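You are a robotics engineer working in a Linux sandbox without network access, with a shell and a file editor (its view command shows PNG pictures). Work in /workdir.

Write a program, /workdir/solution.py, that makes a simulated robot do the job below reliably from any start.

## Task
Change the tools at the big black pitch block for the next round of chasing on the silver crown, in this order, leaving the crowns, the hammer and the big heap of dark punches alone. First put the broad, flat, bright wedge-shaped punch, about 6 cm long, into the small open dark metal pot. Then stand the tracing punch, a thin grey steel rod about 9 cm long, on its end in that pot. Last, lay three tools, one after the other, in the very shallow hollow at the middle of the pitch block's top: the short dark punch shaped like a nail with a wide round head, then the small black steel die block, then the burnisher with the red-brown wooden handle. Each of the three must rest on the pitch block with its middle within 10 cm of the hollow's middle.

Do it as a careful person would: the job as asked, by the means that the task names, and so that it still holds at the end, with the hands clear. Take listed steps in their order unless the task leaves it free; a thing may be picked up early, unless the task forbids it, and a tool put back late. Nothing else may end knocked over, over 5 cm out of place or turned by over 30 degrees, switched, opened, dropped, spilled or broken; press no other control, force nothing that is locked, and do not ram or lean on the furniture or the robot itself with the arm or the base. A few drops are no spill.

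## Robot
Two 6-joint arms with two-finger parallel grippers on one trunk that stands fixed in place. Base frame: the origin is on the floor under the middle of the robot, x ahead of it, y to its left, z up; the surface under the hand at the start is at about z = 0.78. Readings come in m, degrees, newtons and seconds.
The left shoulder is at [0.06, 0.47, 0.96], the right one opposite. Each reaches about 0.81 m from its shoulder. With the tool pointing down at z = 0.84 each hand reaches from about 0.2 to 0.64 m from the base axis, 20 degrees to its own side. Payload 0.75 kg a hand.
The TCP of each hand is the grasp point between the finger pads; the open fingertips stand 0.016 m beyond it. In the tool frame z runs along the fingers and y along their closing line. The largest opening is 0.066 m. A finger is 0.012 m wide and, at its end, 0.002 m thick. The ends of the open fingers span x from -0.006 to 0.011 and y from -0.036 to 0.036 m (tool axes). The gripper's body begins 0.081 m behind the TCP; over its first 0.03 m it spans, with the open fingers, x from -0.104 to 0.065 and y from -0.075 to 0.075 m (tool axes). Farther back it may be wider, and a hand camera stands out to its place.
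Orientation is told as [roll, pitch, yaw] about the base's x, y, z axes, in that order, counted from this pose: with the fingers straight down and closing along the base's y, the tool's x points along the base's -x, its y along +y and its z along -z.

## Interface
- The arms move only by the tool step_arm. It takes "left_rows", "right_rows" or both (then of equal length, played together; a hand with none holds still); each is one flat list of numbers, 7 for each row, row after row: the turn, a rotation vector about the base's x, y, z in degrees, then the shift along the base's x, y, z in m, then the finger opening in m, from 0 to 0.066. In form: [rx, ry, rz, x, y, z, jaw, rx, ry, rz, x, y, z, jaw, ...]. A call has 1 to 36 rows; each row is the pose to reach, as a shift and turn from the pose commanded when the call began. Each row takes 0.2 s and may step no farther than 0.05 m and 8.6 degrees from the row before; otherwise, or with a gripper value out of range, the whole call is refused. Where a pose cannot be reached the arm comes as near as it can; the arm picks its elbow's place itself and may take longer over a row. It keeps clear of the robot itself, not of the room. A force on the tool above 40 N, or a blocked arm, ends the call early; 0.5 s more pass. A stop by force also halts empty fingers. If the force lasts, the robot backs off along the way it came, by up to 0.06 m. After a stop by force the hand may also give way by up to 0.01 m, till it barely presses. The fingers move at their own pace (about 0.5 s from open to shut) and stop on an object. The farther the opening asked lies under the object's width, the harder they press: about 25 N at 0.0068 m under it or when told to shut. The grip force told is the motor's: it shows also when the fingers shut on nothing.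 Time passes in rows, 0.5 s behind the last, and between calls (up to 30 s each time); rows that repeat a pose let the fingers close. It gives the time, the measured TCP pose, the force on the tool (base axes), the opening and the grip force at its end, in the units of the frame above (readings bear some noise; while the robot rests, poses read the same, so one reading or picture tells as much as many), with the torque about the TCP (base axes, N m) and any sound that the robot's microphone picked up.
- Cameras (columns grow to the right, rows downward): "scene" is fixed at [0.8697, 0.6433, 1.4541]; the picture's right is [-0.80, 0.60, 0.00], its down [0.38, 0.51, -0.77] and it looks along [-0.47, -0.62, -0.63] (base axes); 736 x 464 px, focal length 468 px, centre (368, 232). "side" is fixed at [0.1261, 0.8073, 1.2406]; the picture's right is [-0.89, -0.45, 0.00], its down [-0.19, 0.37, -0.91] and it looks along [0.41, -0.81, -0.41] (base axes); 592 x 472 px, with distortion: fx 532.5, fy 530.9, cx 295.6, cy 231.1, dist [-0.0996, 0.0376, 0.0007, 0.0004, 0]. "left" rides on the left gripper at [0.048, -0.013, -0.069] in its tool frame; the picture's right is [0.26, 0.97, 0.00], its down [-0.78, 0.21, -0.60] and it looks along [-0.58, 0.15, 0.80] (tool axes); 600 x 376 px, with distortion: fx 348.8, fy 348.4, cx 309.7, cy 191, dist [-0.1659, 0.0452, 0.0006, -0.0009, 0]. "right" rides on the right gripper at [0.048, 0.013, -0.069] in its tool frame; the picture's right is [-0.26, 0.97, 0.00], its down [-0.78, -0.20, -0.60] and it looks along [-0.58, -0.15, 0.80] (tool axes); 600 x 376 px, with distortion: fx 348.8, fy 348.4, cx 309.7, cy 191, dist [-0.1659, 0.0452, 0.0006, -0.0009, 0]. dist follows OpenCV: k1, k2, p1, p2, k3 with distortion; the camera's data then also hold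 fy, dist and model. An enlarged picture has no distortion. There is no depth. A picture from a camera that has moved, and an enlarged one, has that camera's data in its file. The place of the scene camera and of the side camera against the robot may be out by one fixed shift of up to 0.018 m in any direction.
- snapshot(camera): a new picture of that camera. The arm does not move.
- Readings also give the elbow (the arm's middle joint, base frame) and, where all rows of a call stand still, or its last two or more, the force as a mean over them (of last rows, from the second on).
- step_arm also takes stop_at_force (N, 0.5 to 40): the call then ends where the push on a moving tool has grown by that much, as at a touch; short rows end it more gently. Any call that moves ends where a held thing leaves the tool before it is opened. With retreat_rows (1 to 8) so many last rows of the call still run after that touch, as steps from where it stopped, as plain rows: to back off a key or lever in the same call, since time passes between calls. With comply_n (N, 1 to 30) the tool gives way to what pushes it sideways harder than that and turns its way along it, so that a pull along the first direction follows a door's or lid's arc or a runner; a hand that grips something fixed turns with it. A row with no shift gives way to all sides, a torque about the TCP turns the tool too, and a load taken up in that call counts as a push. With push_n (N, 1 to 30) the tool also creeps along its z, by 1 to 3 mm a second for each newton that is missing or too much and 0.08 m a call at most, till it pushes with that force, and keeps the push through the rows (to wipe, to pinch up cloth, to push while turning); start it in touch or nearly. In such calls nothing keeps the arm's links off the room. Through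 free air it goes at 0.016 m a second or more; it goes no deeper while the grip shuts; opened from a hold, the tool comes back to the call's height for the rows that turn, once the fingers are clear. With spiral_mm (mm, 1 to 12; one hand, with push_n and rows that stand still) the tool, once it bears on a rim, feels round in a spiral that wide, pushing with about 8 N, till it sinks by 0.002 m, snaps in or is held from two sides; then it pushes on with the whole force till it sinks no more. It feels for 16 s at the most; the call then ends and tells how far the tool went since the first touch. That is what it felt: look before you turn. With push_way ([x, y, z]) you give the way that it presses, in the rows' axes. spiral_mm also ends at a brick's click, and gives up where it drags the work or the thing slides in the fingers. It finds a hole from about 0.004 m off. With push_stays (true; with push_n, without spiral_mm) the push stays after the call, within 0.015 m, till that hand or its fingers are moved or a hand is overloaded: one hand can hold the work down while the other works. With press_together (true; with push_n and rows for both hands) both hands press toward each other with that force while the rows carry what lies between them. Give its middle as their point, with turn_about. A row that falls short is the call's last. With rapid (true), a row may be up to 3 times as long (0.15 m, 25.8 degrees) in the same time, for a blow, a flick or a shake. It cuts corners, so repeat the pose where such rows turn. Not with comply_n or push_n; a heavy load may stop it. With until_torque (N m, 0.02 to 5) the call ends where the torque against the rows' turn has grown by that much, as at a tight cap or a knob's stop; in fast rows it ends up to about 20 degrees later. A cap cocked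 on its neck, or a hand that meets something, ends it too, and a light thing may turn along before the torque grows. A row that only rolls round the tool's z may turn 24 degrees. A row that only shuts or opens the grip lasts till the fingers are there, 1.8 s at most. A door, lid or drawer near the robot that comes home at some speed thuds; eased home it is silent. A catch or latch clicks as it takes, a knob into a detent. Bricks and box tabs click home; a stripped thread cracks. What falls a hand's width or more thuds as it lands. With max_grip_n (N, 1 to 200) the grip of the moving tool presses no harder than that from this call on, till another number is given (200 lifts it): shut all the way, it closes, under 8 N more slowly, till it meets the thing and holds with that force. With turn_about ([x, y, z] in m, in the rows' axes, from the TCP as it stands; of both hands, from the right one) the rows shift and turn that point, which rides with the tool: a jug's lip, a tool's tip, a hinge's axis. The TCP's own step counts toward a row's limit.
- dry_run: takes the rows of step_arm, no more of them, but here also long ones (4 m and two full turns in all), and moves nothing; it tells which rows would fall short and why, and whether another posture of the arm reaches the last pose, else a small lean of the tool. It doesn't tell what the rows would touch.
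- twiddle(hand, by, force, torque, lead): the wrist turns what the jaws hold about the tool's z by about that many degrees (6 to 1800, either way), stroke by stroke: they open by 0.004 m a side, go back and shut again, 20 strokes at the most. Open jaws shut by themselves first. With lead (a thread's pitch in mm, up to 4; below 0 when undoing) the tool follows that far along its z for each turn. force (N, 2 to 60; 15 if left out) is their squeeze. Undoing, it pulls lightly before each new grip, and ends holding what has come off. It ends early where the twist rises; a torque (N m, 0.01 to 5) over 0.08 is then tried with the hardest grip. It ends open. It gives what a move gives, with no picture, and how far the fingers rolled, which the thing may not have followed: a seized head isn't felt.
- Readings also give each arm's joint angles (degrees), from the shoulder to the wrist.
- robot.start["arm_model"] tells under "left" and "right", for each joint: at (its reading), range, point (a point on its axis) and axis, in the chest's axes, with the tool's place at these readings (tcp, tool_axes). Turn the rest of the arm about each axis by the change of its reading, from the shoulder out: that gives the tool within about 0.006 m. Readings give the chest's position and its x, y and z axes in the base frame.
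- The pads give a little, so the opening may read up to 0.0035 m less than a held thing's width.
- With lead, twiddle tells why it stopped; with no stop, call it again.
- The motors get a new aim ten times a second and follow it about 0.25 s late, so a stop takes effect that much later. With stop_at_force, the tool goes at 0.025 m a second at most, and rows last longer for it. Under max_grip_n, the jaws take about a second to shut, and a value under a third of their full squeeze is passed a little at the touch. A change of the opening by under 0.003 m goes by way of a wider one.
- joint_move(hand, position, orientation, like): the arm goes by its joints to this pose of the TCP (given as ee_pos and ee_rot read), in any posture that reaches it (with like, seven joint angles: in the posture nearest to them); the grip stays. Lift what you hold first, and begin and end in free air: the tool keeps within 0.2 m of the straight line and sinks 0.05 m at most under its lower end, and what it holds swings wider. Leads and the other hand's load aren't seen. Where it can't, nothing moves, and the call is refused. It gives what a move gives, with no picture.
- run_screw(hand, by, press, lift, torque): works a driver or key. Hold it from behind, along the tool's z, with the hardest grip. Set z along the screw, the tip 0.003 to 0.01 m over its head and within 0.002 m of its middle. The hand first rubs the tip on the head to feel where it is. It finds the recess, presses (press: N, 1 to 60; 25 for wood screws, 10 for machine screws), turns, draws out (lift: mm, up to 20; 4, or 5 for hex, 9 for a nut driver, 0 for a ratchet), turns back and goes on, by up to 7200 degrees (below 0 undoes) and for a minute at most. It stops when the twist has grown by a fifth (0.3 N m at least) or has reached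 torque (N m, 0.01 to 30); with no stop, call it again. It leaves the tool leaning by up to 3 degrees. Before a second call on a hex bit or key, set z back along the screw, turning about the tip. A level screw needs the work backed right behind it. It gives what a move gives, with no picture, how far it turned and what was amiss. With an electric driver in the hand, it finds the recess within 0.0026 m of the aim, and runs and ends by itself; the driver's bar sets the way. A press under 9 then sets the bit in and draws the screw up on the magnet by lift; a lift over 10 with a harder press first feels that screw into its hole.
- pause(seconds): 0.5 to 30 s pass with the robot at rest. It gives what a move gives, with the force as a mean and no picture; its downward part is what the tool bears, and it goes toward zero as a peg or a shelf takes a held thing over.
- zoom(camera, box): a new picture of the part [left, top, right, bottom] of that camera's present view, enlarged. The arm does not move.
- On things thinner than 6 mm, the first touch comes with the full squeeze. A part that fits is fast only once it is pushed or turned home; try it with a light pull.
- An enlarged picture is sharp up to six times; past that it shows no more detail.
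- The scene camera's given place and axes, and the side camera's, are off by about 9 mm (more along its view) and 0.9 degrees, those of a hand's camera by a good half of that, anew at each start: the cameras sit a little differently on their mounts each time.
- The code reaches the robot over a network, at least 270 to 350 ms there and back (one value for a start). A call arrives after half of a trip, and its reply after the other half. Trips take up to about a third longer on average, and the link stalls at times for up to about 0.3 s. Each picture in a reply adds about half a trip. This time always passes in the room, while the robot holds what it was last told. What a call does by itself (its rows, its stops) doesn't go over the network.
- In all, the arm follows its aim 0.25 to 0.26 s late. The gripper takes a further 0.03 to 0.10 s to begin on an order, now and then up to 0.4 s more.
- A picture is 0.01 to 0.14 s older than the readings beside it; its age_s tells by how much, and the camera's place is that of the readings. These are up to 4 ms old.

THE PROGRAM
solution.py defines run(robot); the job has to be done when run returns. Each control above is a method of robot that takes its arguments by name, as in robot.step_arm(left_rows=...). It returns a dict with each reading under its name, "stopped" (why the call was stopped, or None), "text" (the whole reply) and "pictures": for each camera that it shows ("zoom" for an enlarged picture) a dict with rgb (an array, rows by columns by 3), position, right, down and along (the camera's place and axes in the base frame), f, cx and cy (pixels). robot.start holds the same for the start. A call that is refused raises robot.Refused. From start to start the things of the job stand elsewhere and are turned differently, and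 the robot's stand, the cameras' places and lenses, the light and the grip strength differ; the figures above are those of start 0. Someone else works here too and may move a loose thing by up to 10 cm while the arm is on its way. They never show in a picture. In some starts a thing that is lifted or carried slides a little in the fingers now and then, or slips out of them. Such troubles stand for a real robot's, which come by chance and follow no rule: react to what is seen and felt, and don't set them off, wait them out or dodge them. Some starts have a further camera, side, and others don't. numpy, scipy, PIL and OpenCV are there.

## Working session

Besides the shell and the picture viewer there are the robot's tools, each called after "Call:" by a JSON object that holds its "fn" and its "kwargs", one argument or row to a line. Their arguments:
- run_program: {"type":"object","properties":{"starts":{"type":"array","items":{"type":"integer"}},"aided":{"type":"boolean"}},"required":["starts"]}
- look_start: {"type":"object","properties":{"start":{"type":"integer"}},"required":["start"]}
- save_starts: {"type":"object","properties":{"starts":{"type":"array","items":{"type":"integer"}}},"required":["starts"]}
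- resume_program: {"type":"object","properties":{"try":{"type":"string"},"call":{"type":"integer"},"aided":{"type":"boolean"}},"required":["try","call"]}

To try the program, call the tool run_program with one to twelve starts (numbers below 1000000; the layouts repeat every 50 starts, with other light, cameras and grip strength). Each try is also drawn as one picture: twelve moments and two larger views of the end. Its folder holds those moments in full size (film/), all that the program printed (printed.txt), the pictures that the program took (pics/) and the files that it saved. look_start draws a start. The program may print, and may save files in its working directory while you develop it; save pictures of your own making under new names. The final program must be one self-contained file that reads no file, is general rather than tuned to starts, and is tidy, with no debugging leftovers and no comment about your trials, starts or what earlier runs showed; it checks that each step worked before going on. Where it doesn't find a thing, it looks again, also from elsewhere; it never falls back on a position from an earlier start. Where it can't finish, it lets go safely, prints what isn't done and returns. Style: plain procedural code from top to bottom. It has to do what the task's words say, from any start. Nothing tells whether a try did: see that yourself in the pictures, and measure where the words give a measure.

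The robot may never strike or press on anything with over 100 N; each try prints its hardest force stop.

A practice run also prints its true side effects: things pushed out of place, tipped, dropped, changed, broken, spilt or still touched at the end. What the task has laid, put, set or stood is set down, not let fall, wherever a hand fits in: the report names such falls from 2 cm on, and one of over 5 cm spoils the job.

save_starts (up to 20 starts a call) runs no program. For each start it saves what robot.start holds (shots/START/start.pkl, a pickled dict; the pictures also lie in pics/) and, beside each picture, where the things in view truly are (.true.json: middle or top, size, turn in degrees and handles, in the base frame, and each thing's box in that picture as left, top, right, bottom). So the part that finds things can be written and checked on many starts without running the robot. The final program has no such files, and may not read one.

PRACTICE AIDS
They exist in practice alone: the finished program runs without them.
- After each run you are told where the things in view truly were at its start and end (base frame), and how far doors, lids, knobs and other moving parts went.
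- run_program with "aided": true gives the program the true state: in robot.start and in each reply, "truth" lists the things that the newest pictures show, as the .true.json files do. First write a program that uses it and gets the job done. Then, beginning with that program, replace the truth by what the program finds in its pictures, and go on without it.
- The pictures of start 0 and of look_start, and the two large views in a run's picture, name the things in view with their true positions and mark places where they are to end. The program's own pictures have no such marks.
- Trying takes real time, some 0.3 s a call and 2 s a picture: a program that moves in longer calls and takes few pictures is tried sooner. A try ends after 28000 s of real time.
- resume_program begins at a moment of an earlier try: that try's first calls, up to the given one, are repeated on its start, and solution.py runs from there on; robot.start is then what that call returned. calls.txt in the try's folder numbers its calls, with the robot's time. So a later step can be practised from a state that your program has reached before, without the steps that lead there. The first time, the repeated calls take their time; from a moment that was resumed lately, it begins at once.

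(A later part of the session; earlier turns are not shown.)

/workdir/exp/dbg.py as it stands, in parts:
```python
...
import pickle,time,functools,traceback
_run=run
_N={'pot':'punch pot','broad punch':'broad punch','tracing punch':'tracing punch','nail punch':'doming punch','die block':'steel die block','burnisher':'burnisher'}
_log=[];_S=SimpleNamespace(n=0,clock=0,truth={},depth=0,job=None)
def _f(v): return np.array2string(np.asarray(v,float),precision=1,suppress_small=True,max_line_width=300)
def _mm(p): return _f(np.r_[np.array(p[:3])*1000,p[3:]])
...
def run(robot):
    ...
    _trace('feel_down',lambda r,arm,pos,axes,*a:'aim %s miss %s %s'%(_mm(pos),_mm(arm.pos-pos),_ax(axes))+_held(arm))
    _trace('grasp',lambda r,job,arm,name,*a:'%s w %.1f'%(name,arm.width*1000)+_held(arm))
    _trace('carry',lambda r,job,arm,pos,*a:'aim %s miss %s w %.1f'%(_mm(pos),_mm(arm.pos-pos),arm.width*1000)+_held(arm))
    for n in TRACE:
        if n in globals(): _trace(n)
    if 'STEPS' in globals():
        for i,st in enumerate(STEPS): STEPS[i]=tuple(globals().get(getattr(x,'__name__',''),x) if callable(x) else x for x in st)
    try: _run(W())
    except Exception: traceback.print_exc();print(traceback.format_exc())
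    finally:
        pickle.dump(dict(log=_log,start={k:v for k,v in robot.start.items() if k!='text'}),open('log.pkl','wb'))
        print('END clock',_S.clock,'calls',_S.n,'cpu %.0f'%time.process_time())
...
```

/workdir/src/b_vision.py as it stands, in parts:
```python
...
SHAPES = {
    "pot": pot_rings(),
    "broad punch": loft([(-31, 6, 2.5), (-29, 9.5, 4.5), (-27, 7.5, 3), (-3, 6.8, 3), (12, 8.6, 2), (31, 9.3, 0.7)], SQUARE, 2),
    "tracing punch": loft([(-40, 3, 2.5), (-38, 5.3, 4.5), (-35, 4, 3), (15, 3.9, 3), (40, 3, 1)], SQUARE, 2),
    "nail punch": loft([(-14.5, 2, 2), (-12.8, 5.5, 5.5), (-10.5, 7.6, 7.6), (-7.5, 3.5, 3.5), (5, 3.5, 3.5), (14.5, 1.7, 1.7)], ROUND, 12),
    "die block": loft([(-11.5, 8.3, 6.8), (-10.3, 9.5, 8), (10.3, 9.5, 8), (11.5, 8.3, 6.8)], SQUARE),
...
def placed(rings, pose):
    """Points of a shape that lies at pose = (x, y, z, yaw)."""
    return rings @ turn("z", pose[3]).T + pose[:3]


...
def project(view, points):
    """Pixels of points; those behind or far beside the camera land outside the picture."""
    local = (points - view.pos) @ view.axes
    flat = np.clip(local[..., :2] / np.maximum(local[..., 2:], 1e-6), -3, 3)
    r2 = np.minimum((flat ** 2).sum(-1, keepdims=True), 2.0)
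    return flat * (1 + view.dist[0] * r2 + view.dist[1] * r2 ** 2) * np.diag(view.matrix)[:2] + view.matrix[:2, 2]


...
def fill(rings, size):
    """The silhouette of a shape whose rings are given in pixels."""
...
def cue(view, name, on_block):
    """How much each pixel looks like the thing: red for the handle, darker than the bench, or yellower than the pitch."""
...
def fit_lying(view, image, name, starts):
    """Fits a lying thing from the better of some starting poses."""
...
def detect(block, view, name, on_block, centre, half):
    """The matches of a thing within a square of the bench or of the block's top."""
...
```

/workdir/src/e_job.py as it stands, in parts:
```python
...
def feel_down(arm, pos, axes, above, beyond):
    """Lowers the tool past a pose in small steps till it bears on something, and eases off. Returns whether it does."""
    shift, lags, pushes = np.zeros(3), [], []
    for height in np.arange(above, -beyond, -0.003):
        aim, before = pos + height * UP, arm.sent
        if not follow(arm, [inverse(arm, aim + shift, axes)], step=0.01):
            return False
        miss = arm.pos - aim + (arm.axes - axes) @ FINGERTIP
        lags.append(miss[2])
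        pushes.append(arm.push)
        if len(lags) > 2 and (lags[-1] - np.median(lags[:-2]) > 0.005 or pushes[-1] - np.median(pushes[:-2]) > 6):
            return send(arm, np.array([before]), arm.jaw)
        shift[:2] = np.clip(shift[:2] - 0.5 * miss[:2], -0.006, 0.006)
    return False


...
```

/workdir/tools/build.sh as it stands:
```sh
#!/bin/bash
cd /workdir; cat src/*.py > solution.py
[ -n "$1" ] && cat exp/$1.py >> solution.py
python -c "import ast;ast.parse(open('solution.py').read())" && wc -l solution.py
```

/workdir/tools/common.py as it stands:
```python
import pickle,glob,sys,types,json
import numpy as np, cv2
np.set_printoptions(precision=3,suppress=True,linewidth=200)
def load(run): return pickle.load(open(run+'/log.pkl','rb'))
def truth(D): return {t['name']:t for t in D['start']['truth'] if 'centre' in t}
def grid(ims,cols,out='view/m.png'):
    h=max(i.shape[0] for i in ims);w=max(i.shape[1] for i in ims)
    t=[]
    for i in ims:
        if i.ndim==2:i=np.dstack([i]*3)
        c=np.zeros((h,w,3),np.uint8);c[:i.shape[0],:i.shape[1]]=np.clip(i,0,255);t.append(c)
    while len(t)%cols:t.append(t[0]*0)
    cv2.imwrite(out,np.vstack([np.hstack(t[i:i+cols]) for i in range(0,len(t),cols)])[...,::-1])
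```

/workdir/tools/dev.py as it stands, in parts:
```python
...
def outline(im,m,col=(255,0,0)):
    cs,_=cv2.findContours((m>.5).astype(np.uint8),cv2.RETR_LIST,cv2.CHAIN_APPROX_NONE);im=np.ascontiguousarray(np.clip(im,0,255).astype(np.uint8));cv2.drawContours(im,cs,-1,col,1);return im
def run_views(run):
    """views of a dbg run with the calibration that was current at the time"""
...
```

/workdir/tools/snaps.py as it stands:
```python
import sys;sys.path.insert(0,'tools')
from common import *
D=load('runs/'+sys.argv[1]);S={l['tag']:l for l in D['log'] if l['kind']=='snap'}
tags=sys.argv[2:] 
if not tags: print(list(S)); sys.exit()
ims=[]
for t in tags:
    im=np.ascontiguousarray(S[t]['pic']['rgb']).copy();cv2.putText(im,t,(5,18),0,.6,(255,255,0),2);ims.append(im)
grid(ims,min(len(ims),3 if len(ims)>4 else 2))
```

View /workdir/runs/012_start0/film.png

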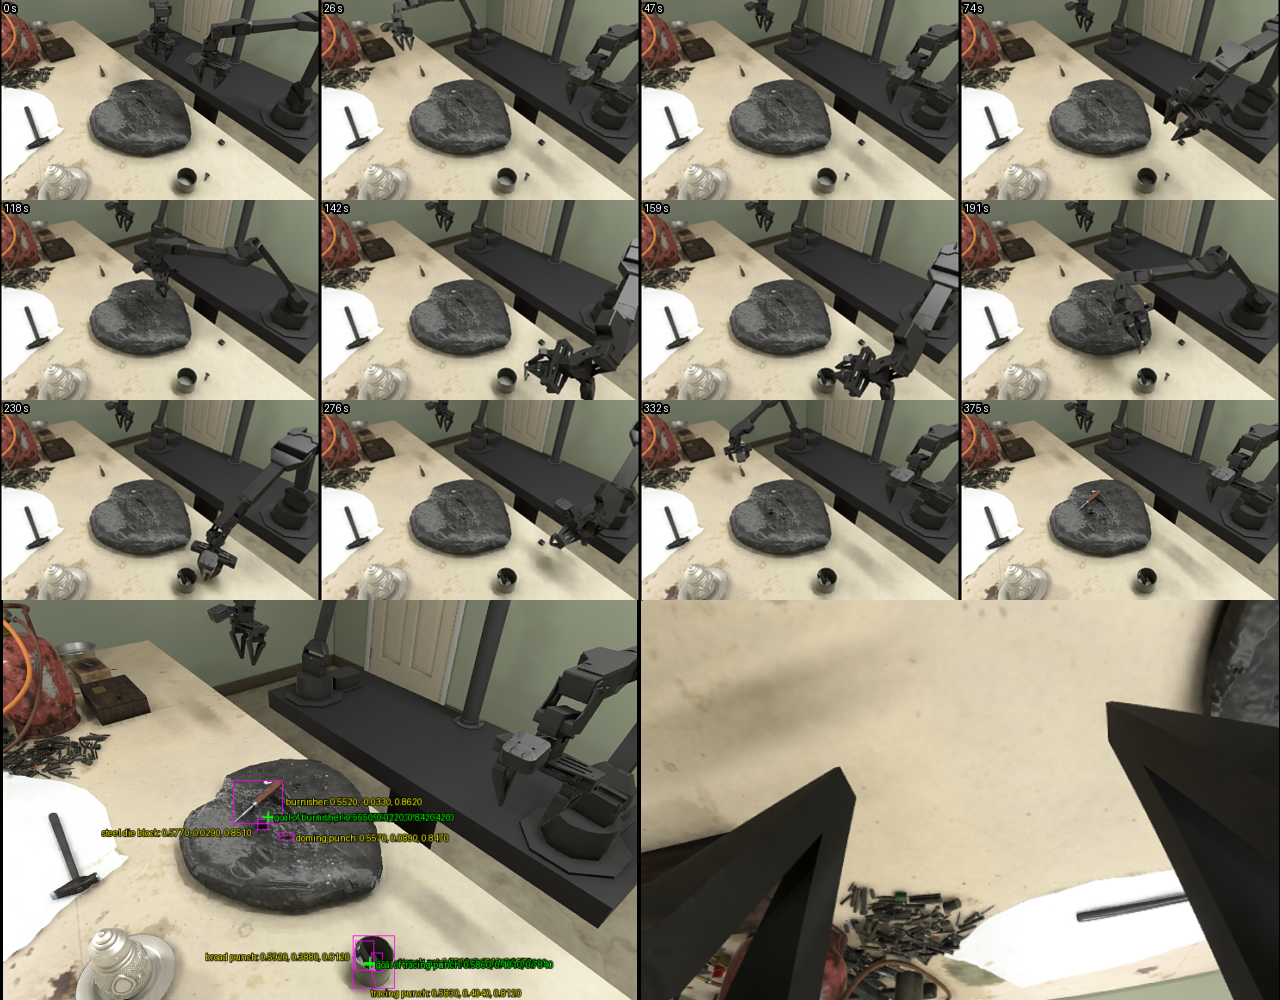

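```bash
cd /workdir && cat > tools/tr.py <<'EOF'
import sys;sys.path.insert(0,'tools')
from common import *
run,h,name,a,b=sys.argv[1:6]
D=load('runs/'+run)
for l in D['log']:
    n=l.get('n') or int(l['tag'])
    if int(a)<=n<=int(b):
        T=l['truth'] if l['kind']=='snap' else l['r'].get('truth')
        t=[(t['centre'],t['yaw'],t.get('tilt'),t['foot_top_z']) for t in T or [] if any(x in t['name'] for x in name.split(',')) and 'centre' in t]
        if l['kind']=='snap': print(n,'snap',t)
        else: r=l['r'];print(n,r[h+'_ee_pos'],r[h+'_ft_force'],r[h+'_grip_width'],t,r['stopped'] or '')
EOF
python tools/tr.py 012_start0 left tracing,pot 86 95; python tools/tr.py 012_start1 left tracing 90 102;  python tools/tr.py 012_start0 left broad 58 69; python tools/snaps.py 012_start0 85 95 99 103
```

```text
86 [0.5851, 0.4152, 0.9113] [25.3, -9.6, -2.4] 0.0081 [([0.586, 0.401, 0.807], 0.0, 0, [0.78, 0.835]), ([0.588, 0.42, 0.882], -116.0, 83, [0.842, 0.923])] 
87 [0.5851, 0.4159, 0.8674] [2.9, -2.2, 4.1] 0.0081 [([0.586, 0.401, 0.807], 0.0, 0, [0.78, 0.835]), ([0.589, 0.42, 0.838], -113.0, 82, [0.797, 0.878])] 
88 [0.5853, 0.4175, 0.8642] [19.0, -7.3, -4.4] 0.0081 [([0.586, 0.401, 0.807], 0.0, 0, [0.78, 0.835]), ([0.589, 0.422, 0.835], -112.0, 82, [0.794, 0.875])] 
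89 [0.5833, 0.4183, 0.8617] [16.6, -5.9, -6.2] 0.0081 [([0.586, 0.401, 0.807], 0.0, 0, [0.78, 0.835]), ([0.588, 0.422, 0.832], -113.0, 83, [0.792, 0.872])] 
90 [0.5838, 0.4181, 0.8595] [-17.7, 5.2, 2.2] 0.0081 [([0.586, 0.401, 0.807], 0.0, 0, [0.78, 0.835]), ([0.588, 0.422, 0.83], -113.0, 83, [0.789, 0.87])] 
91 [0.5843, 0.4181, 0.8599] [18.0, -6.7, -5.4] 0.0081 [([0.586, 0.401, 0.807], 0.0, 0, [0.78, 0.835]), ([0.589, 0.422, 0.83], -112.0, 83, [0.79, 0.871])] 
92 [0.584, 0.4179, 0.8601] [20.4, -7.6, -5.9] 0.028 [([0.586, 0.401, 0.807], 0.0, 0, [0.78, 0.835]), ([0.583, 0.404, 0.812], -127.0, 44, [0.781, 0.844])] 
93 [0.5777, 0.3825, 0.9033] [4.1, -0.8, -7.3] 0.028 [([0.586, 0.401, 0.807], 0.0, 0, [0.78, 0.835]), ([0.583, 0.404, 0.812], -127.0, 44, [0.781, 0.844])] 
94 [0.5692, 0.3961, 0.9181] [18.8, -7.3, -2.0] 0.0658 [([0.586, 0.401, 0.807], 0.0, 0, [0.78, 0.835]), ([0.583, 0.404, 0.812], -127.0, 44, [0.781, 0.844])] 
95 snap [([0.586, 0.401, 0.807], 0.0, 0, [0.78, 0.835]), ([0.583, 0.404, 0.812], -127.0, 44, [0.781, 0.844])]
90 [0.6166, 0.4034, 0.8684] [5.4, 2.1, 4.7] 0.0095 [([0.629, 0.392, 0.835], -44.0, 100, [0.795, 0.876])] 
91 [0.6148, 0.4026, 0.8674] [0.9, 0.8, 3.1] 0.0095 [([0.627, 0.391, 0.834], -45.0, 100, [0.794, 0.875])] 
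92 [0.6143, 0.4022, 0.863] [-21.3, -4.1, 2.1] 0.0095 [([0.627, 0.391, 0.83], -47.0, 100, [0.789, 0.87])] 
93 [0.6159, 0.4028, 0.8589] [-19.5, -2.3, 3.5] 0.0095 [([0.628, 0.392, 0.825], -45.0, 100, [0.785, 0.866])] 
94 [0.6162, 0.4032, 0.8594] [-16.4, -4.7, 3.7] 0.0095 [([0.629, 0.392, 0.826], -44.0, 100, [0.786, 0.867])] 
95 [0.6156, 0.4033, 0.8565] [7.0, 0.1, 4.3] 0.0095 [([0.628, 0.392, 0.823], -46.0, 101, [0.783, 0.864])] 
96 [0.6159, 0.4034, 0.8564] [-3.3, 0.9, 7.9] 0.0095 [([0.628, 0.392, 0.823], -47.0, 101, [0.783, 0.864])] 
97 [0.6166, 0.4033, 0.8563] [-0.1, 1.6, 9.9] 0.0095 [([0.629, 0.391, 0.823], -49.0, 101, [0.783, 0.864])] 
98 [0.6167, 0.4032, 0.8563] [-15.4, -1.7, 9.7] 0.0095 [([0.629, 0.391, 0.823], -49.0, 101, [0.783, 0.864])] 
99 [0.6161, 0.4032, 0.8498] [0.3, 1.2, 4.4] 0.0285 [([0.628, 0.392, 0.823], -50.0, 103, [0.783, 0.863])] 
100 [0.6016, 0.4425, 0.8871] [18.2, 2.7, -6.8] 0.0285 [([0.628, 0.392, 0.823], -50.0, 103, [0.783, 0.863])] 
101 [0.6219, 0.3793, 0.9162] [-24.8, -0.4, -3.0] 0.0661 [([0.628, 0.392, 0.823], -50.0, 103, [0.783, 0.863])] 
102 snap [([0.628, 0.392, 0.823], -50.0, 103, [0.783, 0.863])]
58 [0.5915, 0.4022, 0.8659] [2.7, 0.0, 5.2] 0.0156 [([0.59, 0.387, 0.826], 111.0, 82, [0.795, 0.858])] 
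59 [0.5908, 0.4023, 0.862] [-1.3, -0.5, 5.2] 0.0156 [([0.589, 0.387, 0.822], 112.0, 82, [0.791, 0.854])] 
60 [0.5925, 0.4036, 0.8594] [-14.8, -1.9, 3.4] 0.0156 [([0.591, 0.388, 0.82], 111.0, 82, [0.788, 0.851])] 
61 [0.5917, 0.4019, 0.8588] [0.6, 1.3, 3.1] 0.0156 [([0.59, 0.386, 0.819], 109.0, 83, [0.787, 0.85])] 
62 [0.5924, 0.4016, 0.8547] [-14.9, -1.0, 3.7] 0.0156 [([0.591, 0.386, 0.815], 111.0, 83, [0.784, 0.847])] 
63 [0.5933, 0.4019, 0.8546] [-14.1, -2.8, 5.6] 0.0156 [([0.591, 0.386, 0.815], 110.0, 83, [0.784, 0.846])] 
64 [0.594, 0.402, 0.8544] [7.9, 1.3, 9.2] 0.0156 [([0.592, 0.387, 0.815], 109.0, 82, [0.783, 0.846])] 
65 [0.5945, 0.4028, 0.8543] [-14.8, -2.8, 4.1] 0.0156 [([0.593, 0.388, 0.815], 110.0, 82, [0.783, 0.846])] 
66 [0.5945, 0.4032, 0.8536] [-8.5, -1.0, 3.1] 0.0265 [([0.592, 0.388, 0.812], 115.0, 63, [0.782, 0.842])] 
67 [0.5798, 0.435, 0.8983] [17.2, 2.6, -5.3] 0.0265 [([0.592, 0.388, 0.812], 115.0, 63, [0.782, 0.842])] 
68 [0.5765, 0.4125, 0.9276] [1.2, -0.1, -7.2] 0.0658 [([0.592, 0.388, 0.812], 115.0, 63, [0.782, 0.842])] 
69 snap [([0.592, 0.388, 0.812], 115.0, 63, [0.782, 0.842])]
```

View /workdir/view/m.png

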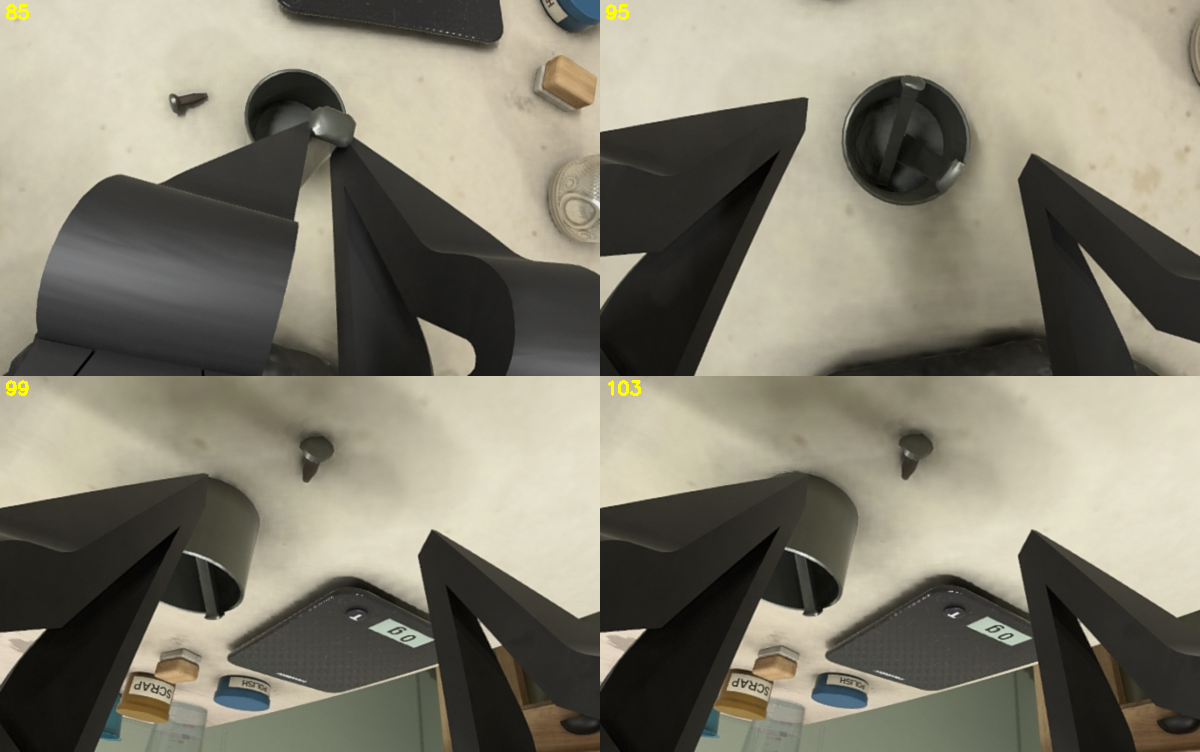

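```bash
cd /workdir && cat > tools/t7.py <<'EOF'
exec(open('tools/dev.py').read())
ims=[]
for run,ns in (('012_start0',(99,)),('012_start1',(104,114))):
  V,block,D=run_views(run)
  for n in ns:
    v=V[n];t=v.truth['doming punch']
    p=project(v,np.array(t['centre'])).astype(int);im=v.rgb
    for m in detect(block,v,'nail punch',False,np.array(t['centre']),0.02):
        print(n,m.score,m.pose,m.seen,m.alone,t['centre'],t['yaw'])
        im=outline(im,fill(project(v,placed(SHAPES['nail punch'],m.pose)),v.clear.shape))
    m=fit_lying(v,cue(v,'nail punch',False),'nail punch',[np.r_[np.array(t['centre'])+[.002,0,0],t['yaw']]]);print('  from truth',m.score,m.pose)
    sl=np.s_[max(p[1]-50,0):p[1]+50,max(p[0]-70,0):p[0]+70]
    ims.append(cv2.resize(im[sl],None,fx=4,fy=4))
    ims.append(cv2.resize(-cue(v,'nail punch',False)[sl]*128,None,fx=4,fy=4))
grid(ims,2)
EOF
python tools/t7.py
```

```text
99 0.608672470365493 [  0.5     0.419   0.802 384.242] 1.0 0.5832082033157349 [0.51, 0.427, 0.785] 22.0
99 0.7268882989883423 [ 0.546  0.404  0.798 76.693] 0.9171270718232044 0.42497050762176514 [0.51, 0.427, 0.785] 22.0
  from truth 0.5933064345885464 [ 0.5    0.419  0.801 24.588]
104 0.5239234566688538 [  0.455   0.307   0.797 329.743] 1.0 0.556751012802124 [0.45, 0.31, 0.785] -28.0
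104 0.21444470869798815 [ 0.477  0.273  0.8   16.017] 1.0 0.18454961478710175 [0.45, 0.31, 0.785] -28.0
  from truth 0.5586963858567531 [  0.455   0.307   0.8   -29.84 ]
114 0.4496700637918429 [  0.438   0.314   0.801 334.007] 1.0 0.4226161539554596 [0.45, 0.31, 0.785] -28.0
114 0.1600539247633032 [ 0.451  0.28   0.8   27.025] 1.0 0.19303469359874725 [0.45, 0.31, 0.785] -28.0
  from truth 0.3923016376406126 [  0.438   0.314   0.801 -27.926]
```

View /workdir/view/m.png

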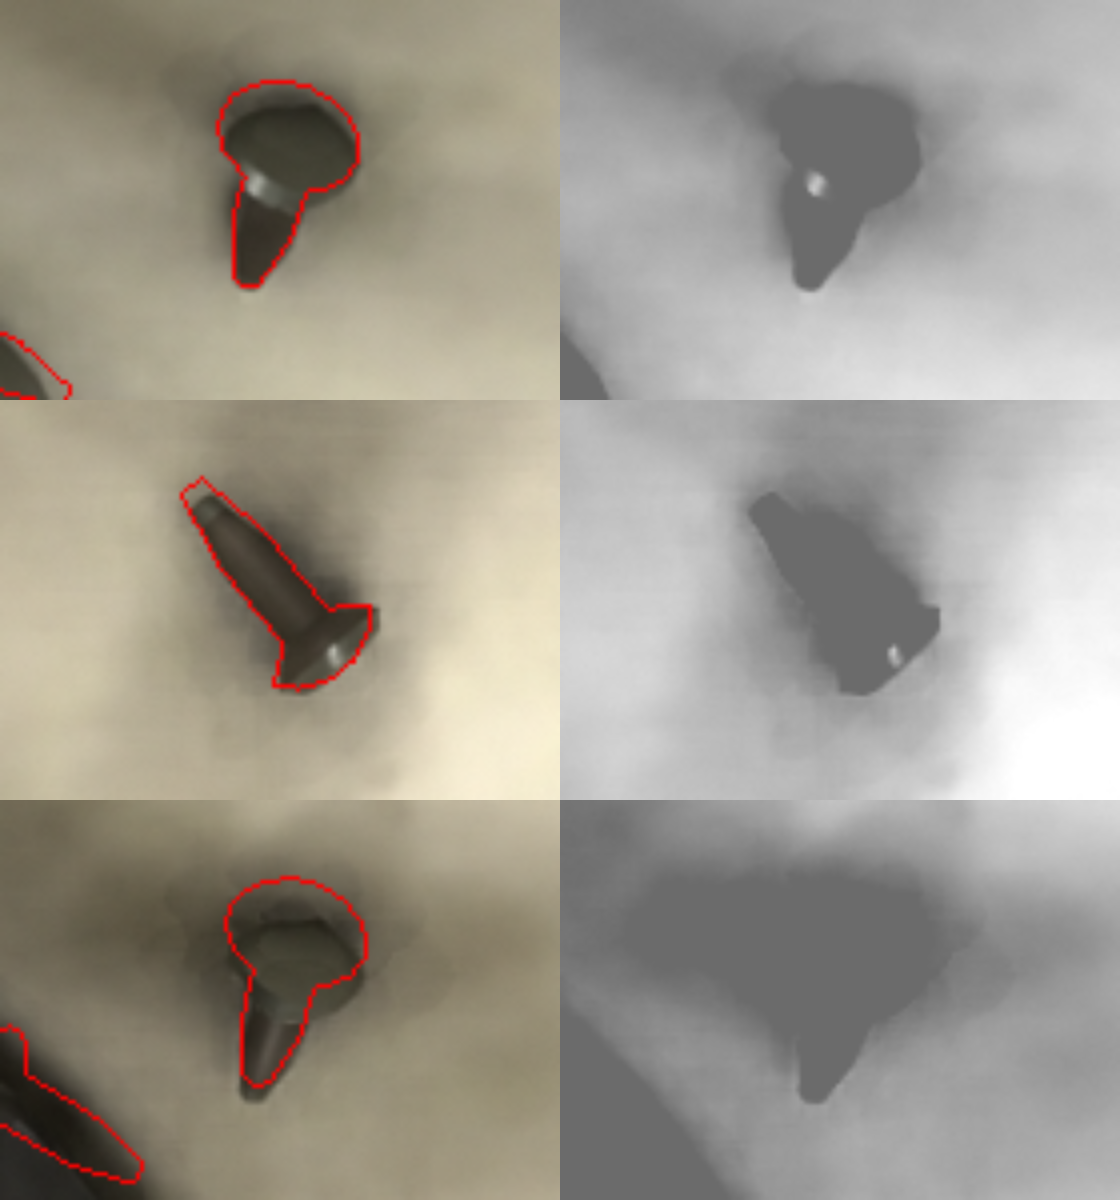

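```bash
cd /workdir && python - <<'EOF'
s=open('src/e_job.py').read()
s=s.replace("(lags[-1] - np.median(lags[:-2]) > 0.005 or pushes[-1] - np.median(pushes[:-2]) > 6)","(lags[-1] - np.median(lags[:-2]) > 0.006 or pushes[-1] - max(np.median(pushes[:-2]), 5) > 6)")
open('src/e_job.py','w').write(s)
s=open('exp/dbg.py').read()
s=s.replace("_run=run\n","_run=run\n_out=open('trace.txt','w');_print=print\ndef print(*a,**k): _print(*a,**k,file=_out,flush=True)\n")
s=s.replace("except Exception: traceback.print_exc();print(traceback.format_exc())","except Exception: _print(traceback.format_exc());print(traceback.format_exc())")
open('exp/dbg.py','w').write(s)
EOF
tools/build.sh dbg
```

```text
1105 solution.py
```

Call:
{"fn": "run_program", "kwargs": {
  "starts": [2,3,4,5,6,7,8,9],
  "aided": true
}}

```text
start 2: the program ran to its end; ended at 388 s after 186 calls; force stops 0; side effects: none; picture: runs/013_start2/film.png
truly, at the start (base frame, m): broad punch middle [0.48, 0.03, 0.854], turned -90.0 degrees; punch pot middle [0.752, 0.311, 0.807], turned 152.0 degrees; tracing punch middle [0.44, -0.09, 0.854], turned -90.0 degrees; punch pot top [0.752, 0.311, 0.784], turned 152.0 degrees; doming punch middle [0.428, 0.357, 0.785], turned -106.0 degrees; pitch block hollow top [0.555, -0.028, 0.842], turned 90.0 degrees; steel die block middle [0.353, 0.272, 0.788], turned 26.0 degrees; burnisher middle [0.488, -0.557, 0.788], turned -123.0 degrees; pitch block middle [0.518, -0.027, 0.819], turned 90.0 degrees; silver offcut middle [0.544, 0.005, 0.843], turned 90.0 degrees; scale tare button middle [0.594, 0.485, 0.799], slid to -0.0 (shut 0.0, open 0.002); far left upper drawer middle [0.477, 0.345, 0.637], slid to 0.0 (shut 0.0, open 0.34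)
truly, at the end (base frame, m): broad punch middle [0.766, 0.312, 0.812], turned -174.0 degrees; punch pot middle [0.752, 0.311, 0.807], turned 152.0 degrees; tracing punch middle [0.749, 0.311, 0.812], turned -67.0 degrees; punch pot top [0.752, 0.311, 0.784], turned 152.0 degrees; doming punch middle [0.556, 0.04, 0.847], turned -28.0 degrees; pitch block hollow top [0.555, -0.028, 0.842], turned 90.0 degrees; steel die block middle [0.534, -0.029, 0.85], turned -45.0 degrees; burnisher middle [0.556, -0.077, 0.862], turned 30.0 degrees; scale tare button middle [0.594, 0.485, 0.799], slid to -0.0 (shut 0.0, open 0.002); far left upper drawer middle [0.477, 0.345, 0.637], slid to 0.0 (shut 0.0, open 0.34); scale middle [0.68, 0.54, 0.789], turned -90.0 degrees
truly, parts that move: scale tare button slides from 0 (shut) to 2 (open) mm: -0 at the start, -0 to -0 on the way, -0 at the end; far left upper drawer slides from 0 (shut) to 340 (open) mm: 0 at the start, 0 to 0 on the way, 0 at the end; middle left upper drawer slides from 0 (shut) to 340 (open) mm: 0 at the start, 0 to 0 on the way, 0 at the end; middle left lower drawer slides from 0 (shut) to 340 (open) mm: 0 at the start, 0 to 0 on the way, 0 at the end; far left lower drawer slides from 0 (shut) to 340 (open) mm: 0 at the start, 0 to 0 on the way, 0 at the end

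start 3: the program ran to its end; ended at 405 s after 190 calls; force stops 0; side effects: none; picture: runs/013_start3/film.png
truly, at the start (base frame, m): broad punch middle [0.48, 0.03, 0.854], turned -90.0 degrees; punch pot middle [0.684, 0.313, 0.807], turned -24.0 degrees; tracing punch middle [0.44, -0.09, 0.854], turned -90.0 degrees; punch pot top [0.684, 0.313, 0.784], turned -24.0 degrees; doming punch middle [0.54, 0.295, 0.785], turned 1.0 degrees; pitch block hollow top [0.555, -0.028, 0.842], turned 90.0 degrees; steel die block middle [0.393, 0.368, 0.788], turned 154.0 degrees; burnisher middle [0.668, -0.369, 0.788], turned -19.0 degrees; pitch block middle [0.518, -0.027, 0.819], turned 90.0 degrees; scale tare button middle [0.594, 0.485, 0.799], slid to -0.0 (shut 0.0, open 0.002); middle left upper drawer middle [0.477, -0.225, 0.637], slid to 0.0 (shut 0.0, open 0.34)
truly, at the end (base frame, m): broad punch middle [0.697, 0.303, 0.813], turned 142.0 degrees; punch pot middle [0.684, 0.313, 0.807], turned -24.0 degrees; tracing punch middle [0.674, 0.333, 0.823], turned -59.0 degrees; punch pot top [0.684, 0.313, 0.784], turned -24.0 degrees; doming punch middle [0.56, 0.039, 0.847], turned 149.0 degrees; pitch block hollow top [0.555, -0.028, 0.842], turned 90.0 degrees; steel die block middle [0.562, -0.03, 0.851], turned -135.0 degrees; burnisher middle [0.55, -0.079, 0.862], turned 9.0 degrees; scale tare button middle [0.594, 0.485, 0.799], slid to -0.0 (shut 0.0, open 0.002); scale middle [0.68, 0.54, 0.789], turned -90.0 degrees
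truly, parts that move: scale tare button slides from 0 (shut) to 2 (open) mm: -0 at the start, -0 to -0 on the way, -0 at the end; middle left upper drawer slides from 0 (shut) to 340 (open) mm: 0 at the start, 0 to 0 on the way, 0 at the end

start 4: the program ran to its end; ended at 412 s after 197 calls; force stops 1, the hardest at 40 N; side effects: none; picture: runs/013_start4/film.png
truly, at the start (base frame, m): broad punch middle [0.48, 0.03, 0.854], turned -90.0 degrees; punch pot middle [0.701, 0.291, 0.807], turned 27.0 degrees; tracing punch middle [0.44, -0.09, 0.854], turned -90.0 degrees; punch pot top [0.701, 0.291, 0.784], turned 27.0 degrees; doming punch middle [0.506, 0.283, 0.785], turned -100.0 degrees; pitch block hollow top [0.555, -0.028, 0.842], turned 90.0 degrees; steel die block middle [0.364, 0.267, 0.788], turned 19.0 degrees; burnisher middle [0.498, -0.54, 0.788], turned -143.0 degrees; pitch block middle [0.518, -0.027, 0.819], turned 90.0 degrees; silver offcut middle [0.544, 0.005, 0.843], turned 90.0 degrees; middle left upper drawer middle [0.477, -0.225, 0.637], slid to 0.0 (shut 0.0, open 0.34); scale tare button middle [0.594, 0.485, 0.799], slid to -0.0 (shut 0.0, open 0.002)
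truly, at the end (base frame, m): broad punch middle [0.714, 0.28, 0.813], turned 136.0 degrees; punch pot middle [0.701, 0.291, 0.807], turned 27.0 degrees; tracing punch middle [0.685, 0.306, 0.823], turned -42.0 degrees; punch pot top [0.701, 0.291, 0.784], turned 27.0 degrees; doming punch middle [0.555, 0.037, 0.847], turned -35.0 degrees; pitch block hollow top [0.555, -0.028, 0.842], turned 90.0 degrees; steel die block middle [0.541, -0.044, 0.85], turned -46.0 degrees; burnisher middle [0.551, -0.093, 0.863], turned 15.0 degrees; scale tare button middle [0.594, 0.485, 0.799], slid to -0.0 (shut 0.0, open 0.002); scale middle [0.68, 0.54, 0.789], turned -90.0 degrees
truly, parts that move: middle left upper drawer slides from 0 (shut) to 340 (open) mm: 0 at the start, 0 to 0 on the way, 0 at the end; scale tare button slides from 0 (shut) to 2 (open) mm: -0 at the start, -0 to -0 on the way, -0 at the end; far left upper drawer slides from 0 (shut) to 340 (open) mm: 0 at the start, 0 to 0 on the way, 0 at the end; far left lower drawer slides from 0 (shut) to 340 (open) mm: 0 at the start, 0 to 0 on the way, 0 at the end

start 5: the program ran to its end; ended at 233 s after 103 calls; force stops 0; side effects: none; picture: runs/013_start5/film.png
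truly, at the start (base frame, m): broad punch middle [0.43, 0.08, 0.854], turned -90.0 degrees; punch pot middle [0.565, 0.444, 0.807], turned -139.0 degrees; tracing punch middle [0.39, -0.04, 0.854], turned -90.0 degrees; punch pot top [0.565, 0.444, 0.784], turned -139.0 degrees; doming punch middle [0.495, 0.351, 0.785], turned 133.0 degrees; pitch block hollow top [0.505, 0.022, 0.842], turned 90.0 degrees; steel die block middle [0.306, 0.397, 0.788], turned -13.0 degrees; burnisher middle [0.474, -0.504, 0.788], turned -149.0 degrees; pointed punch middle [0.675, -0.731, 0.782], turned 134.0 degrees; pointed punch middle [0.68, -0.73, 0.782], turned 135.0 degrees; liner punch middle [0.704, -0.709, 0.783], turned 162.0 degrees; silver offcut middle [0.494, 0.055, 0.843], turned 90.0 degrees; green plastic cap middle [0.722, -0.665, 0.785], turned -111.0 degrees; liner punch middle [0.703, -0.742, 0.785], turned 145.0 degrees; wooden box lid middle [0.588, -0.934, 0.841], turned to -0.0 degrees (shut 0.0, open 100.0); liner punch middle [0.725, -0.691, 0.783], turned -113.0 degrees
truly, at the end (base frame, m): broad punch middle [0.575, 0.432, 0.812], turned 129.0 degrees; punch pot middle [0.565, 0.444, 0.807], turned -139.0 degrees; tracing punch middle [0.57, 0.455, 0.817], turned 6.0 degrees; punch pot top [0.565, 0.444, 0.784], turned -139.0 degrees; doming punch middle [0.495, 0.351, 0.785], turned 133.0 degrees; pitch block hollow top [0.505, 0.022, 0.842], turned 90.0 degrees; steel die block middle [0.306, 0.397, 0.788], turned -13.0 degrees; burnisher middle [0.474, -0.504, 0.788], turned -149.0 degrees; scale tare button middle [0.544, 0.535, 0.799], slid to -0.0 (shut 0.0, open 0.002); scale middle [0.63, 0.59, 0.789], turned -90.0 degrees; felt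 buff middle [0.81, 0.475, 0.797], turned -20.0 degrees; finished hollow crown middle [0.83, 0.36, 0.841], turned -90.0 degrees; scrap tin lid middle [0.98, 0.48, 0.838], turned -90.0 degrees; scrap tin middle [0.98, 0.48, 0.81], turned -90.0 degrees; silver crown middle [0.88, 0.16, 0.853], turned -90.0 degrees; silver offering plate middle [0.88, 0.16, 0.788], turned -90.0 degrees
truly, parts that move: wooden box lid turns from 0 (shut) to 100 (open) degrees: -0 at the start, -0 to -0 on the way, -0 at the end; scale tare button slides from 0 (shut) to 2 (open) mm: -0 at the start, -0 to -0 on the way, -0 at the end

start 6: the program ran to its end; ended at 411 s after 194 calls; force stops 0; side effects: none; picture: runs/013_start6/film.png
truly, at the start (base frame, m): broad punch middle [0.48, 0.03, 0.854], turned -90.0 degrees; punch pot middle [0.665, 0.351, 0.807], turned -88.0 degrees; tracing punch middle [0.44, -0.09, 0.854], turned -90.0 degrees; punch pot top [0.665, 0.351, 0.784], turned -88.0 degrees; doming punch middle [0.477, 0.324, 0.785], turned 153.0 degrees; pitch block hollow top [0.555, -0.028, 0.842], turned 90.0 degrees; steel die block middle [0.35, 0.272, 0.788], turned -120.0 degrees; burnisher middle [0.695, -0.467, 0.788], turned -68.0 degrees; pitch block middle [0.518, -0.027, 0.819], turned 90.0 degrees; silver offcut middle [0.544, 0.005, 0.843], turned 90.0 degrees; middle left upper drawer middle [0.477, -0.225, 0.637], slid to 0.0 (shut 0.0, open 0.34)
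truly, at the end (base frame, m): broad punch middle [0.679, 0.338, 0.814], turned 138.0 degrees; punch pot middle [0.665, 0.351, 0.807], turned -88.0 degrees; tracing punch middle [0.656, 0.373, 0.823], turned -57.0 degrees; punch pot top [0.665, 0.351, 0.784], turned -88.0 degrees; doming punch middle [0.575, 0.021, 0.848], turned 119.0 degrees; pitch block hollow top [0.555, -0.028, 0.842], turned 90.0 degrees; steel die block middle [0.543, -0.039, 0.85], turned -46.0 degrees; burnisher middle [0.55, -0.094, 0.863], turned 15.0 degrees; scale tare button middle [0.594, 0.485, 0.799], slid to -0.0 (shut 0.0, open 0.002); scale middle [0.68, 0.54, 0.789], turned -90.0 degrees; far left upper drawer middle [0.477, 0.345, 0.637], slid to 0.0 (shut 0.0, open 0.34)
truly, parts that move: middle left upper drawer slides from 0 (shut) to 340 (open) mm: 0 at the start, 0 to 0 on the way, 0 at the end; scale tare button slides from 0 (shut) to 2 (open) mm: -0 at the start, -0 to -0 on the way, -0 at the end; far left upper drawer slides from 0 (shut) to 340 (open) mm: 0 at the start, 0 to 0 on the way, 0 at the end; middle left lower drawer slides from 0 (shut) to 340 (open) mm: 0 at the start, 0 to 0 on the way, 0 at the end; far left lower drawer slides from 0 (shut) to 340 (open) mm: 0 at the start, 0 to 0 on the way, 0 at the end

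start 7: the program ran to its end; ended at 328 s after 137 calls; force stops 0; side effects: none; picture: runs/013_start7/film.png
truly, at the start (base frame, m): broad punch middle [0.48, 0.13, 0.854], turned -90.0 degrees; punch pot middle [0.76, 0.397, 0.807], turned 105.0 degrees; tracing punch middle [0.44, 0.01, 0.854], turned -90.0 degrees; punch pot top [0.76, 0.397, 0.784], turned 105.0 degrees; doming punch middle [0.532, 0.448, 0.785], turned 94.0 degrees; pitch block hollow top [0.555, 0.072, 0.842], turned 90.0 degrees; steel die block middle [0.397, 0.409, 0.788], turned 1.0 degrees; burnisher middle [0.508, -0.485, 0.788], turned -66.0 degrees; pitch block middle [0.518, 0.073, 0.819], turned 90.0 degrees
truly, at the end (base frame, m): broad punch middle [0.78, 0.401, 0.814], turned -170.0 degrees; punch pot middle [0.76, 0.397, 0.807], turned 105.0 degrees; tracing punch middle [0.756, 0.395, 0.812], turned -44.0 degrees; punch pot top [0.76, 0.397, 0.784], turned 105.0 degrees; doming punch middle [0.532, 0.448, 0.785], turned 94.0 degrees; pitch block hollow top [0.555, 0.072, 0.842], turned 90.0 degrees; steel die block middle [0.397, 0.409, 0.788], turned 1.0 degrees; burnisher middle [0.508, -0.485, 0.788], turned -66.0 degrees; scale tare button middle [0.594, 0.585, 0.799], slid to -0.0 (shut 0.0, open 0.002); liner punch middle [0.754, -0.659, 0.783], turned 162.0 degrees; green plastic cap middle [0.772, -0.615, 0.785], turned -111.0 degrees; silver offcut middle [0.544, 0.105, 0.843], turned 90.0 degrees
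truly, parts that move: scale tare button slides from 0 (shut) to 2 (open) mm: -0 at the start, -0 to -0 on the way, -0 at the end; far left upper drawer slides from 0 (shut) to 340 (open) mm: 0 at the start, 0 to 0 on the way, 0 at the end

start 8: the program ran to its end; ended at 321 s after 138 calls; force stops 0; side effects: none; picture: runs/013_start8/film.png
truly, at the start (base frame, m): broad punch middle [0.48, 0.08, 0.854], turned -90.0 degrees; punch pot middle [0.534, 0.354, 0.807], turned -63.0 degrees; tracing punch middle [0.44, -0.04, 0.854], turned -90.0 degrees; punch pot top [0.534, 0.354, 0.784], turned -63.0 degrees; doming punch middle [0.457, 0.31, 0.785], turned -42.0 degrees; pitch block hollow top [0.555, 0.022, 0.842], turned 90.0 degrees; steel die block middle [0.422, 0.351, 0.788], turned -87.0 degrees; burnisher middle [0.529, -0.339, 0.788], turned 59.0 degrees; silver offcut middle [0.544, 0.055, 0.843], turned 90.0 degrees; pitch block middle [0.518, 0.023, 0.819], turned 90.0 degrees; far left upper drawer middle [0.477, 0.395, 0.637], slid to 0.0 (shut 0.0, open 0.34)
truly, at the end (base frame, m): broad punch middle [0.527, 0.334, 0.815], turned 69.0 degrees; punch pot middle [0.534, 0.354, 0.807], turned -63.0 degrees; tracing punch middle [0.545, 0.375, 0.823], turned -125.0 degrees; punch pot top [0.534, 0.354, 0.784], turned -63.0 degrees; doming punch middle [0.457, 0.31, 0.785], turned -42.0 degrees; pitch block hollow top [0.555, 0.022, 0.842], turned 90.0 degrees; steel die block middle [0.422, 0.351, 0.788], turned -87.0 degrees; burnisher middle [0.529, -0.339, 0.788], turned 59.0 degrees; green plastic cap middle [0.772, -0.665, 0.785], turned -111.0 degrees; round punch middle [0.787, -0.629, 0.782],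 turned -99.0 degrees; pointed punch middle [0.725, -0.731, 0.782], turned 134.0 degrees; pointed punch middle [0.73, -0.73, 0.782], turned 135.0 degrees; round punch middle [0.796, -0.631, 0.784], turned -97.0 degrees; liner punch middle [0.754, -0.709, 0.783], turned 162.0 degrees; liner punch middle [0.775, -0.691, 0.783], turned -113.0 degrees; liner punch middle [0.806, -0.627, 0.783], turned -96.0 degrees
truly, parts that move: far left upper drawer slides from 0 (shut) to 340 (open) mm: 0 at the start, 0 to 0 on the way, 0 at the end; scale tare button slides from 0 (shut) to 2 (open) mm: -0 at the start, -0 to -0 on the way, -0 at the end; middle left upper drawer slides from 0 (shut) to 340 (open) mm: 0 at the start, 0 to 0 on the way, 0 at the end

start 9: the program ran to its end; ended at 324 s after 152 calls; force stops 1, the hardest at 40 N; side effects: steel die block is still touched; picture: runs/013_start9/film.png
truly, at the start (base frame, m): broad punch middle [0.53, 0.03, 0.854], turned -90.0 degrees; punch pot middle [0.737, 0.381, 0.807], turned 176.0 degrees; tracing punch middle [0.49, -0.09, 0.854], turned -90.0 degrees; punch pot top [0.737, 0.381, 0.784], turned 176.0 degrees; doming punch middle [0.567, 0.323, 0.785], turned 107.0 degrees; pitch block hollow top [0.605, -0.028, 0.842], turned 90.0 degrees; steel die block middle [0.434, 0.338, 0.788], turned -99.0 degrees; burnisher middle [0.538, -0.394, 0.788], turned -171.0 degrees; pitch block middle [0.568, -0.027, 0.819], turned 90.0 degrees
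truly, at the end (base frame, m): broad punch middle [0.755, 0.387, 0.814], turned -170.0 degrees; punch pot middle [0.737, 0.381, 0.807], turned 176.0 degrees; tracing punch middle [0.736, 0.382, 0.812], turned -42.0 degrees; punch pot top [0.737, 0.381, 0.784], turned 176.0 degrees; doming punch middle [0.605, 0.039, 0.847], turned 165.0 degrees; pitch block hollow top [0.605, -0.028, 0.842], turned 90.0 degrees; steel die block middle [0.57, -0.028, 0.865], turned 136.0 degrees; burnisher middle [0.538, -0.394, 0.788], turned -171.0 degrees; pitch block middle [0.568, -0.027, 0.819], turned 90.0 degrees; silver crown middle [0.98, 0.11, 0.853], turned -90.0 degrees; silver offering plate middle [0.98, 0.11, 0.788], turned -90.0 degrees
truly, parts that move: scale tare button slides from 0 (shut) to 2 (open) mm: -0 at the start, -0 to -0 on the way, -0 at the end; middle left upper drawer slides from 0 (shut) to 340 (open) mm: 0 at the start, 0 to 0 on the way, 0 at the end; far left upper drawer slides from 0 (shut) to 340 (open) mm: 0 at the start, 0 to 0 on the way, 0 at the end
```

```bash
cd /workdir; for s in 5 7 8; do echo == $s; grep -v '^      ' runs/013_start$s/trace.txt | awk '/put_in_pot/{c++} c>=2' | cut -c1-170 | head -22; done; echo == 9; tail -8 runs/013_start9/trace.txt | cut -c1-220; echo == 4; grep -B2 -A4 STOP runs/013_start4/trace.txt | cut -c1-220
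```

```text
== 5
#103 t  233 put_in_pot -> False  (cpu 1.2)
Not done: tracing punch
END clock 233.3 calls 103 cpu 61
== 7
#104 t  229 put_in_pot -> True  (cpu 0.7)
#104 t  229 plan_pick -> obj nail punch left cost 0.6 tilt 18 head 95 y.z 0.00 x.z -0.31 (cpu 0.5)
#106 t  232 see -> False nail punch [530.3 446.7 785.3  94.9] sc 0.81 0.81 0.80 | true [532. 448. 785.] y94 t12 #106 (cpu 0.5)
#137 t  327 search -> False nail punch unknown (cpu 8.7)
Not done: nail punch
END clock 327.0 calls 137 cpu 70
== 8
#104 t  225 put_in_pot -> True  (cpu 0.6)
#104 t  225 plan_pick -> obj nail punch left cost 0.8 tilt 18 head -41 y.z 0.00 x.z -0.31 (cpu 0.2)
#106 t  227 see -> False nail punch [455.5 310.2 785.2 -40.9] sc 0.76 0.75 0.74 | true [457. 310. 785.] y-42 t12 #106 (cpu 0.6)
#138 t  321 search -> False nail punch unknown (cpu 9.3)
Not done: nail punch
END clock 320.6 calls 138 cpu 73
== 9
#149 t  315 grasp -> True die block w 18.3 held [429.1 337.6 821.9] y79 t0 | true [433. 338. 823.] y-100 t1 #149 (cpu 0.4)
#150 t  321  carry -> True aim [564.9 -25.7 889.5] miss [-1.1 -0.6 -4.9] w 18.3 held [567.6 -30.1 873.3] y-45 t-14 | true [571. -29. 874.] y136 t13 #150 (cpu 0.0)
   STOP 151 stopped in row 5 (left hand): the force on the tool passed its limit at 40 N (the readings are from after the stop); the commanded pose is now the measured one
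The left arm stopped: stopped in row 5 (left hand): the force on the tool passed its limit at 40 N (the readings are from after the stop); the commanded pose is now the measured one
#152 t  324  feel_down -> False aim [564.9 -25.7 864.5] miss [-1.2  0.7 12.3] tilt 38 head -45 y.z 0.00 x.z -0.61 held [567.4 -28.7 865.5] y-45 t-13 | true [570. -28. 866.] y136 t13 #152 (cpu 0.0)
#152 t  324 lay_in_hollow -> False  (cpu 0.1)
Not done: die block
END clock 324.1 calls 152 cpu 65
== 4
#140 t  303  see -> True die block [363.1 267.7 787.5  22.1] sc 0.87 0.82 0.85 | true [364. 267. 788.] y19 t0 #140 (cpu 0.4)
#147 t  314  feel_down -> True aim [359.6 266.5 796.9] miss [ 0.4 -0.1  2.3] tilt 36 head 20 y.z 0.00 x.z -0.59 (cpu 0.0)
   STOP 148 stopped in row 1 (left hand): the force on the tool passed its limit at 40 N (the readings are from after the stop); the commanded pose is now the measured one
The left arm stopped: stopped in row 1 (left hand): the force on the tool passed its limit at 40 N (the readings are from after the stop); the commanded pose is now the measured one
#150 t  318 grasp -> True die block w 18.3 held [362.2 268.  826.5] y20 t0 | true [364. 267. 827.] y18 t0 #150 (cpu 0.4)
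#151 t  323  carry -> True aim [539.8 -37.  887.7] miss [ -2.8   1.7 -11.2] w 18.3 held [539.2 -37.6 864.8] y-45 t1 | true [540. -40. 865.] y-46 t1 #151 (cpu 0.0)
#163 t  341  feel_down -> True aim [539.8 -37.  862.7] miss [-1.5 -1.4 -1.1] tilt 36 head -45 y.z 0.00 x.z -0.59 held [540.7 -40.9 850. ] y-45 t-0 | true [541. -44. 850.] y-46 t1 #163 (cpu 0.0)
```

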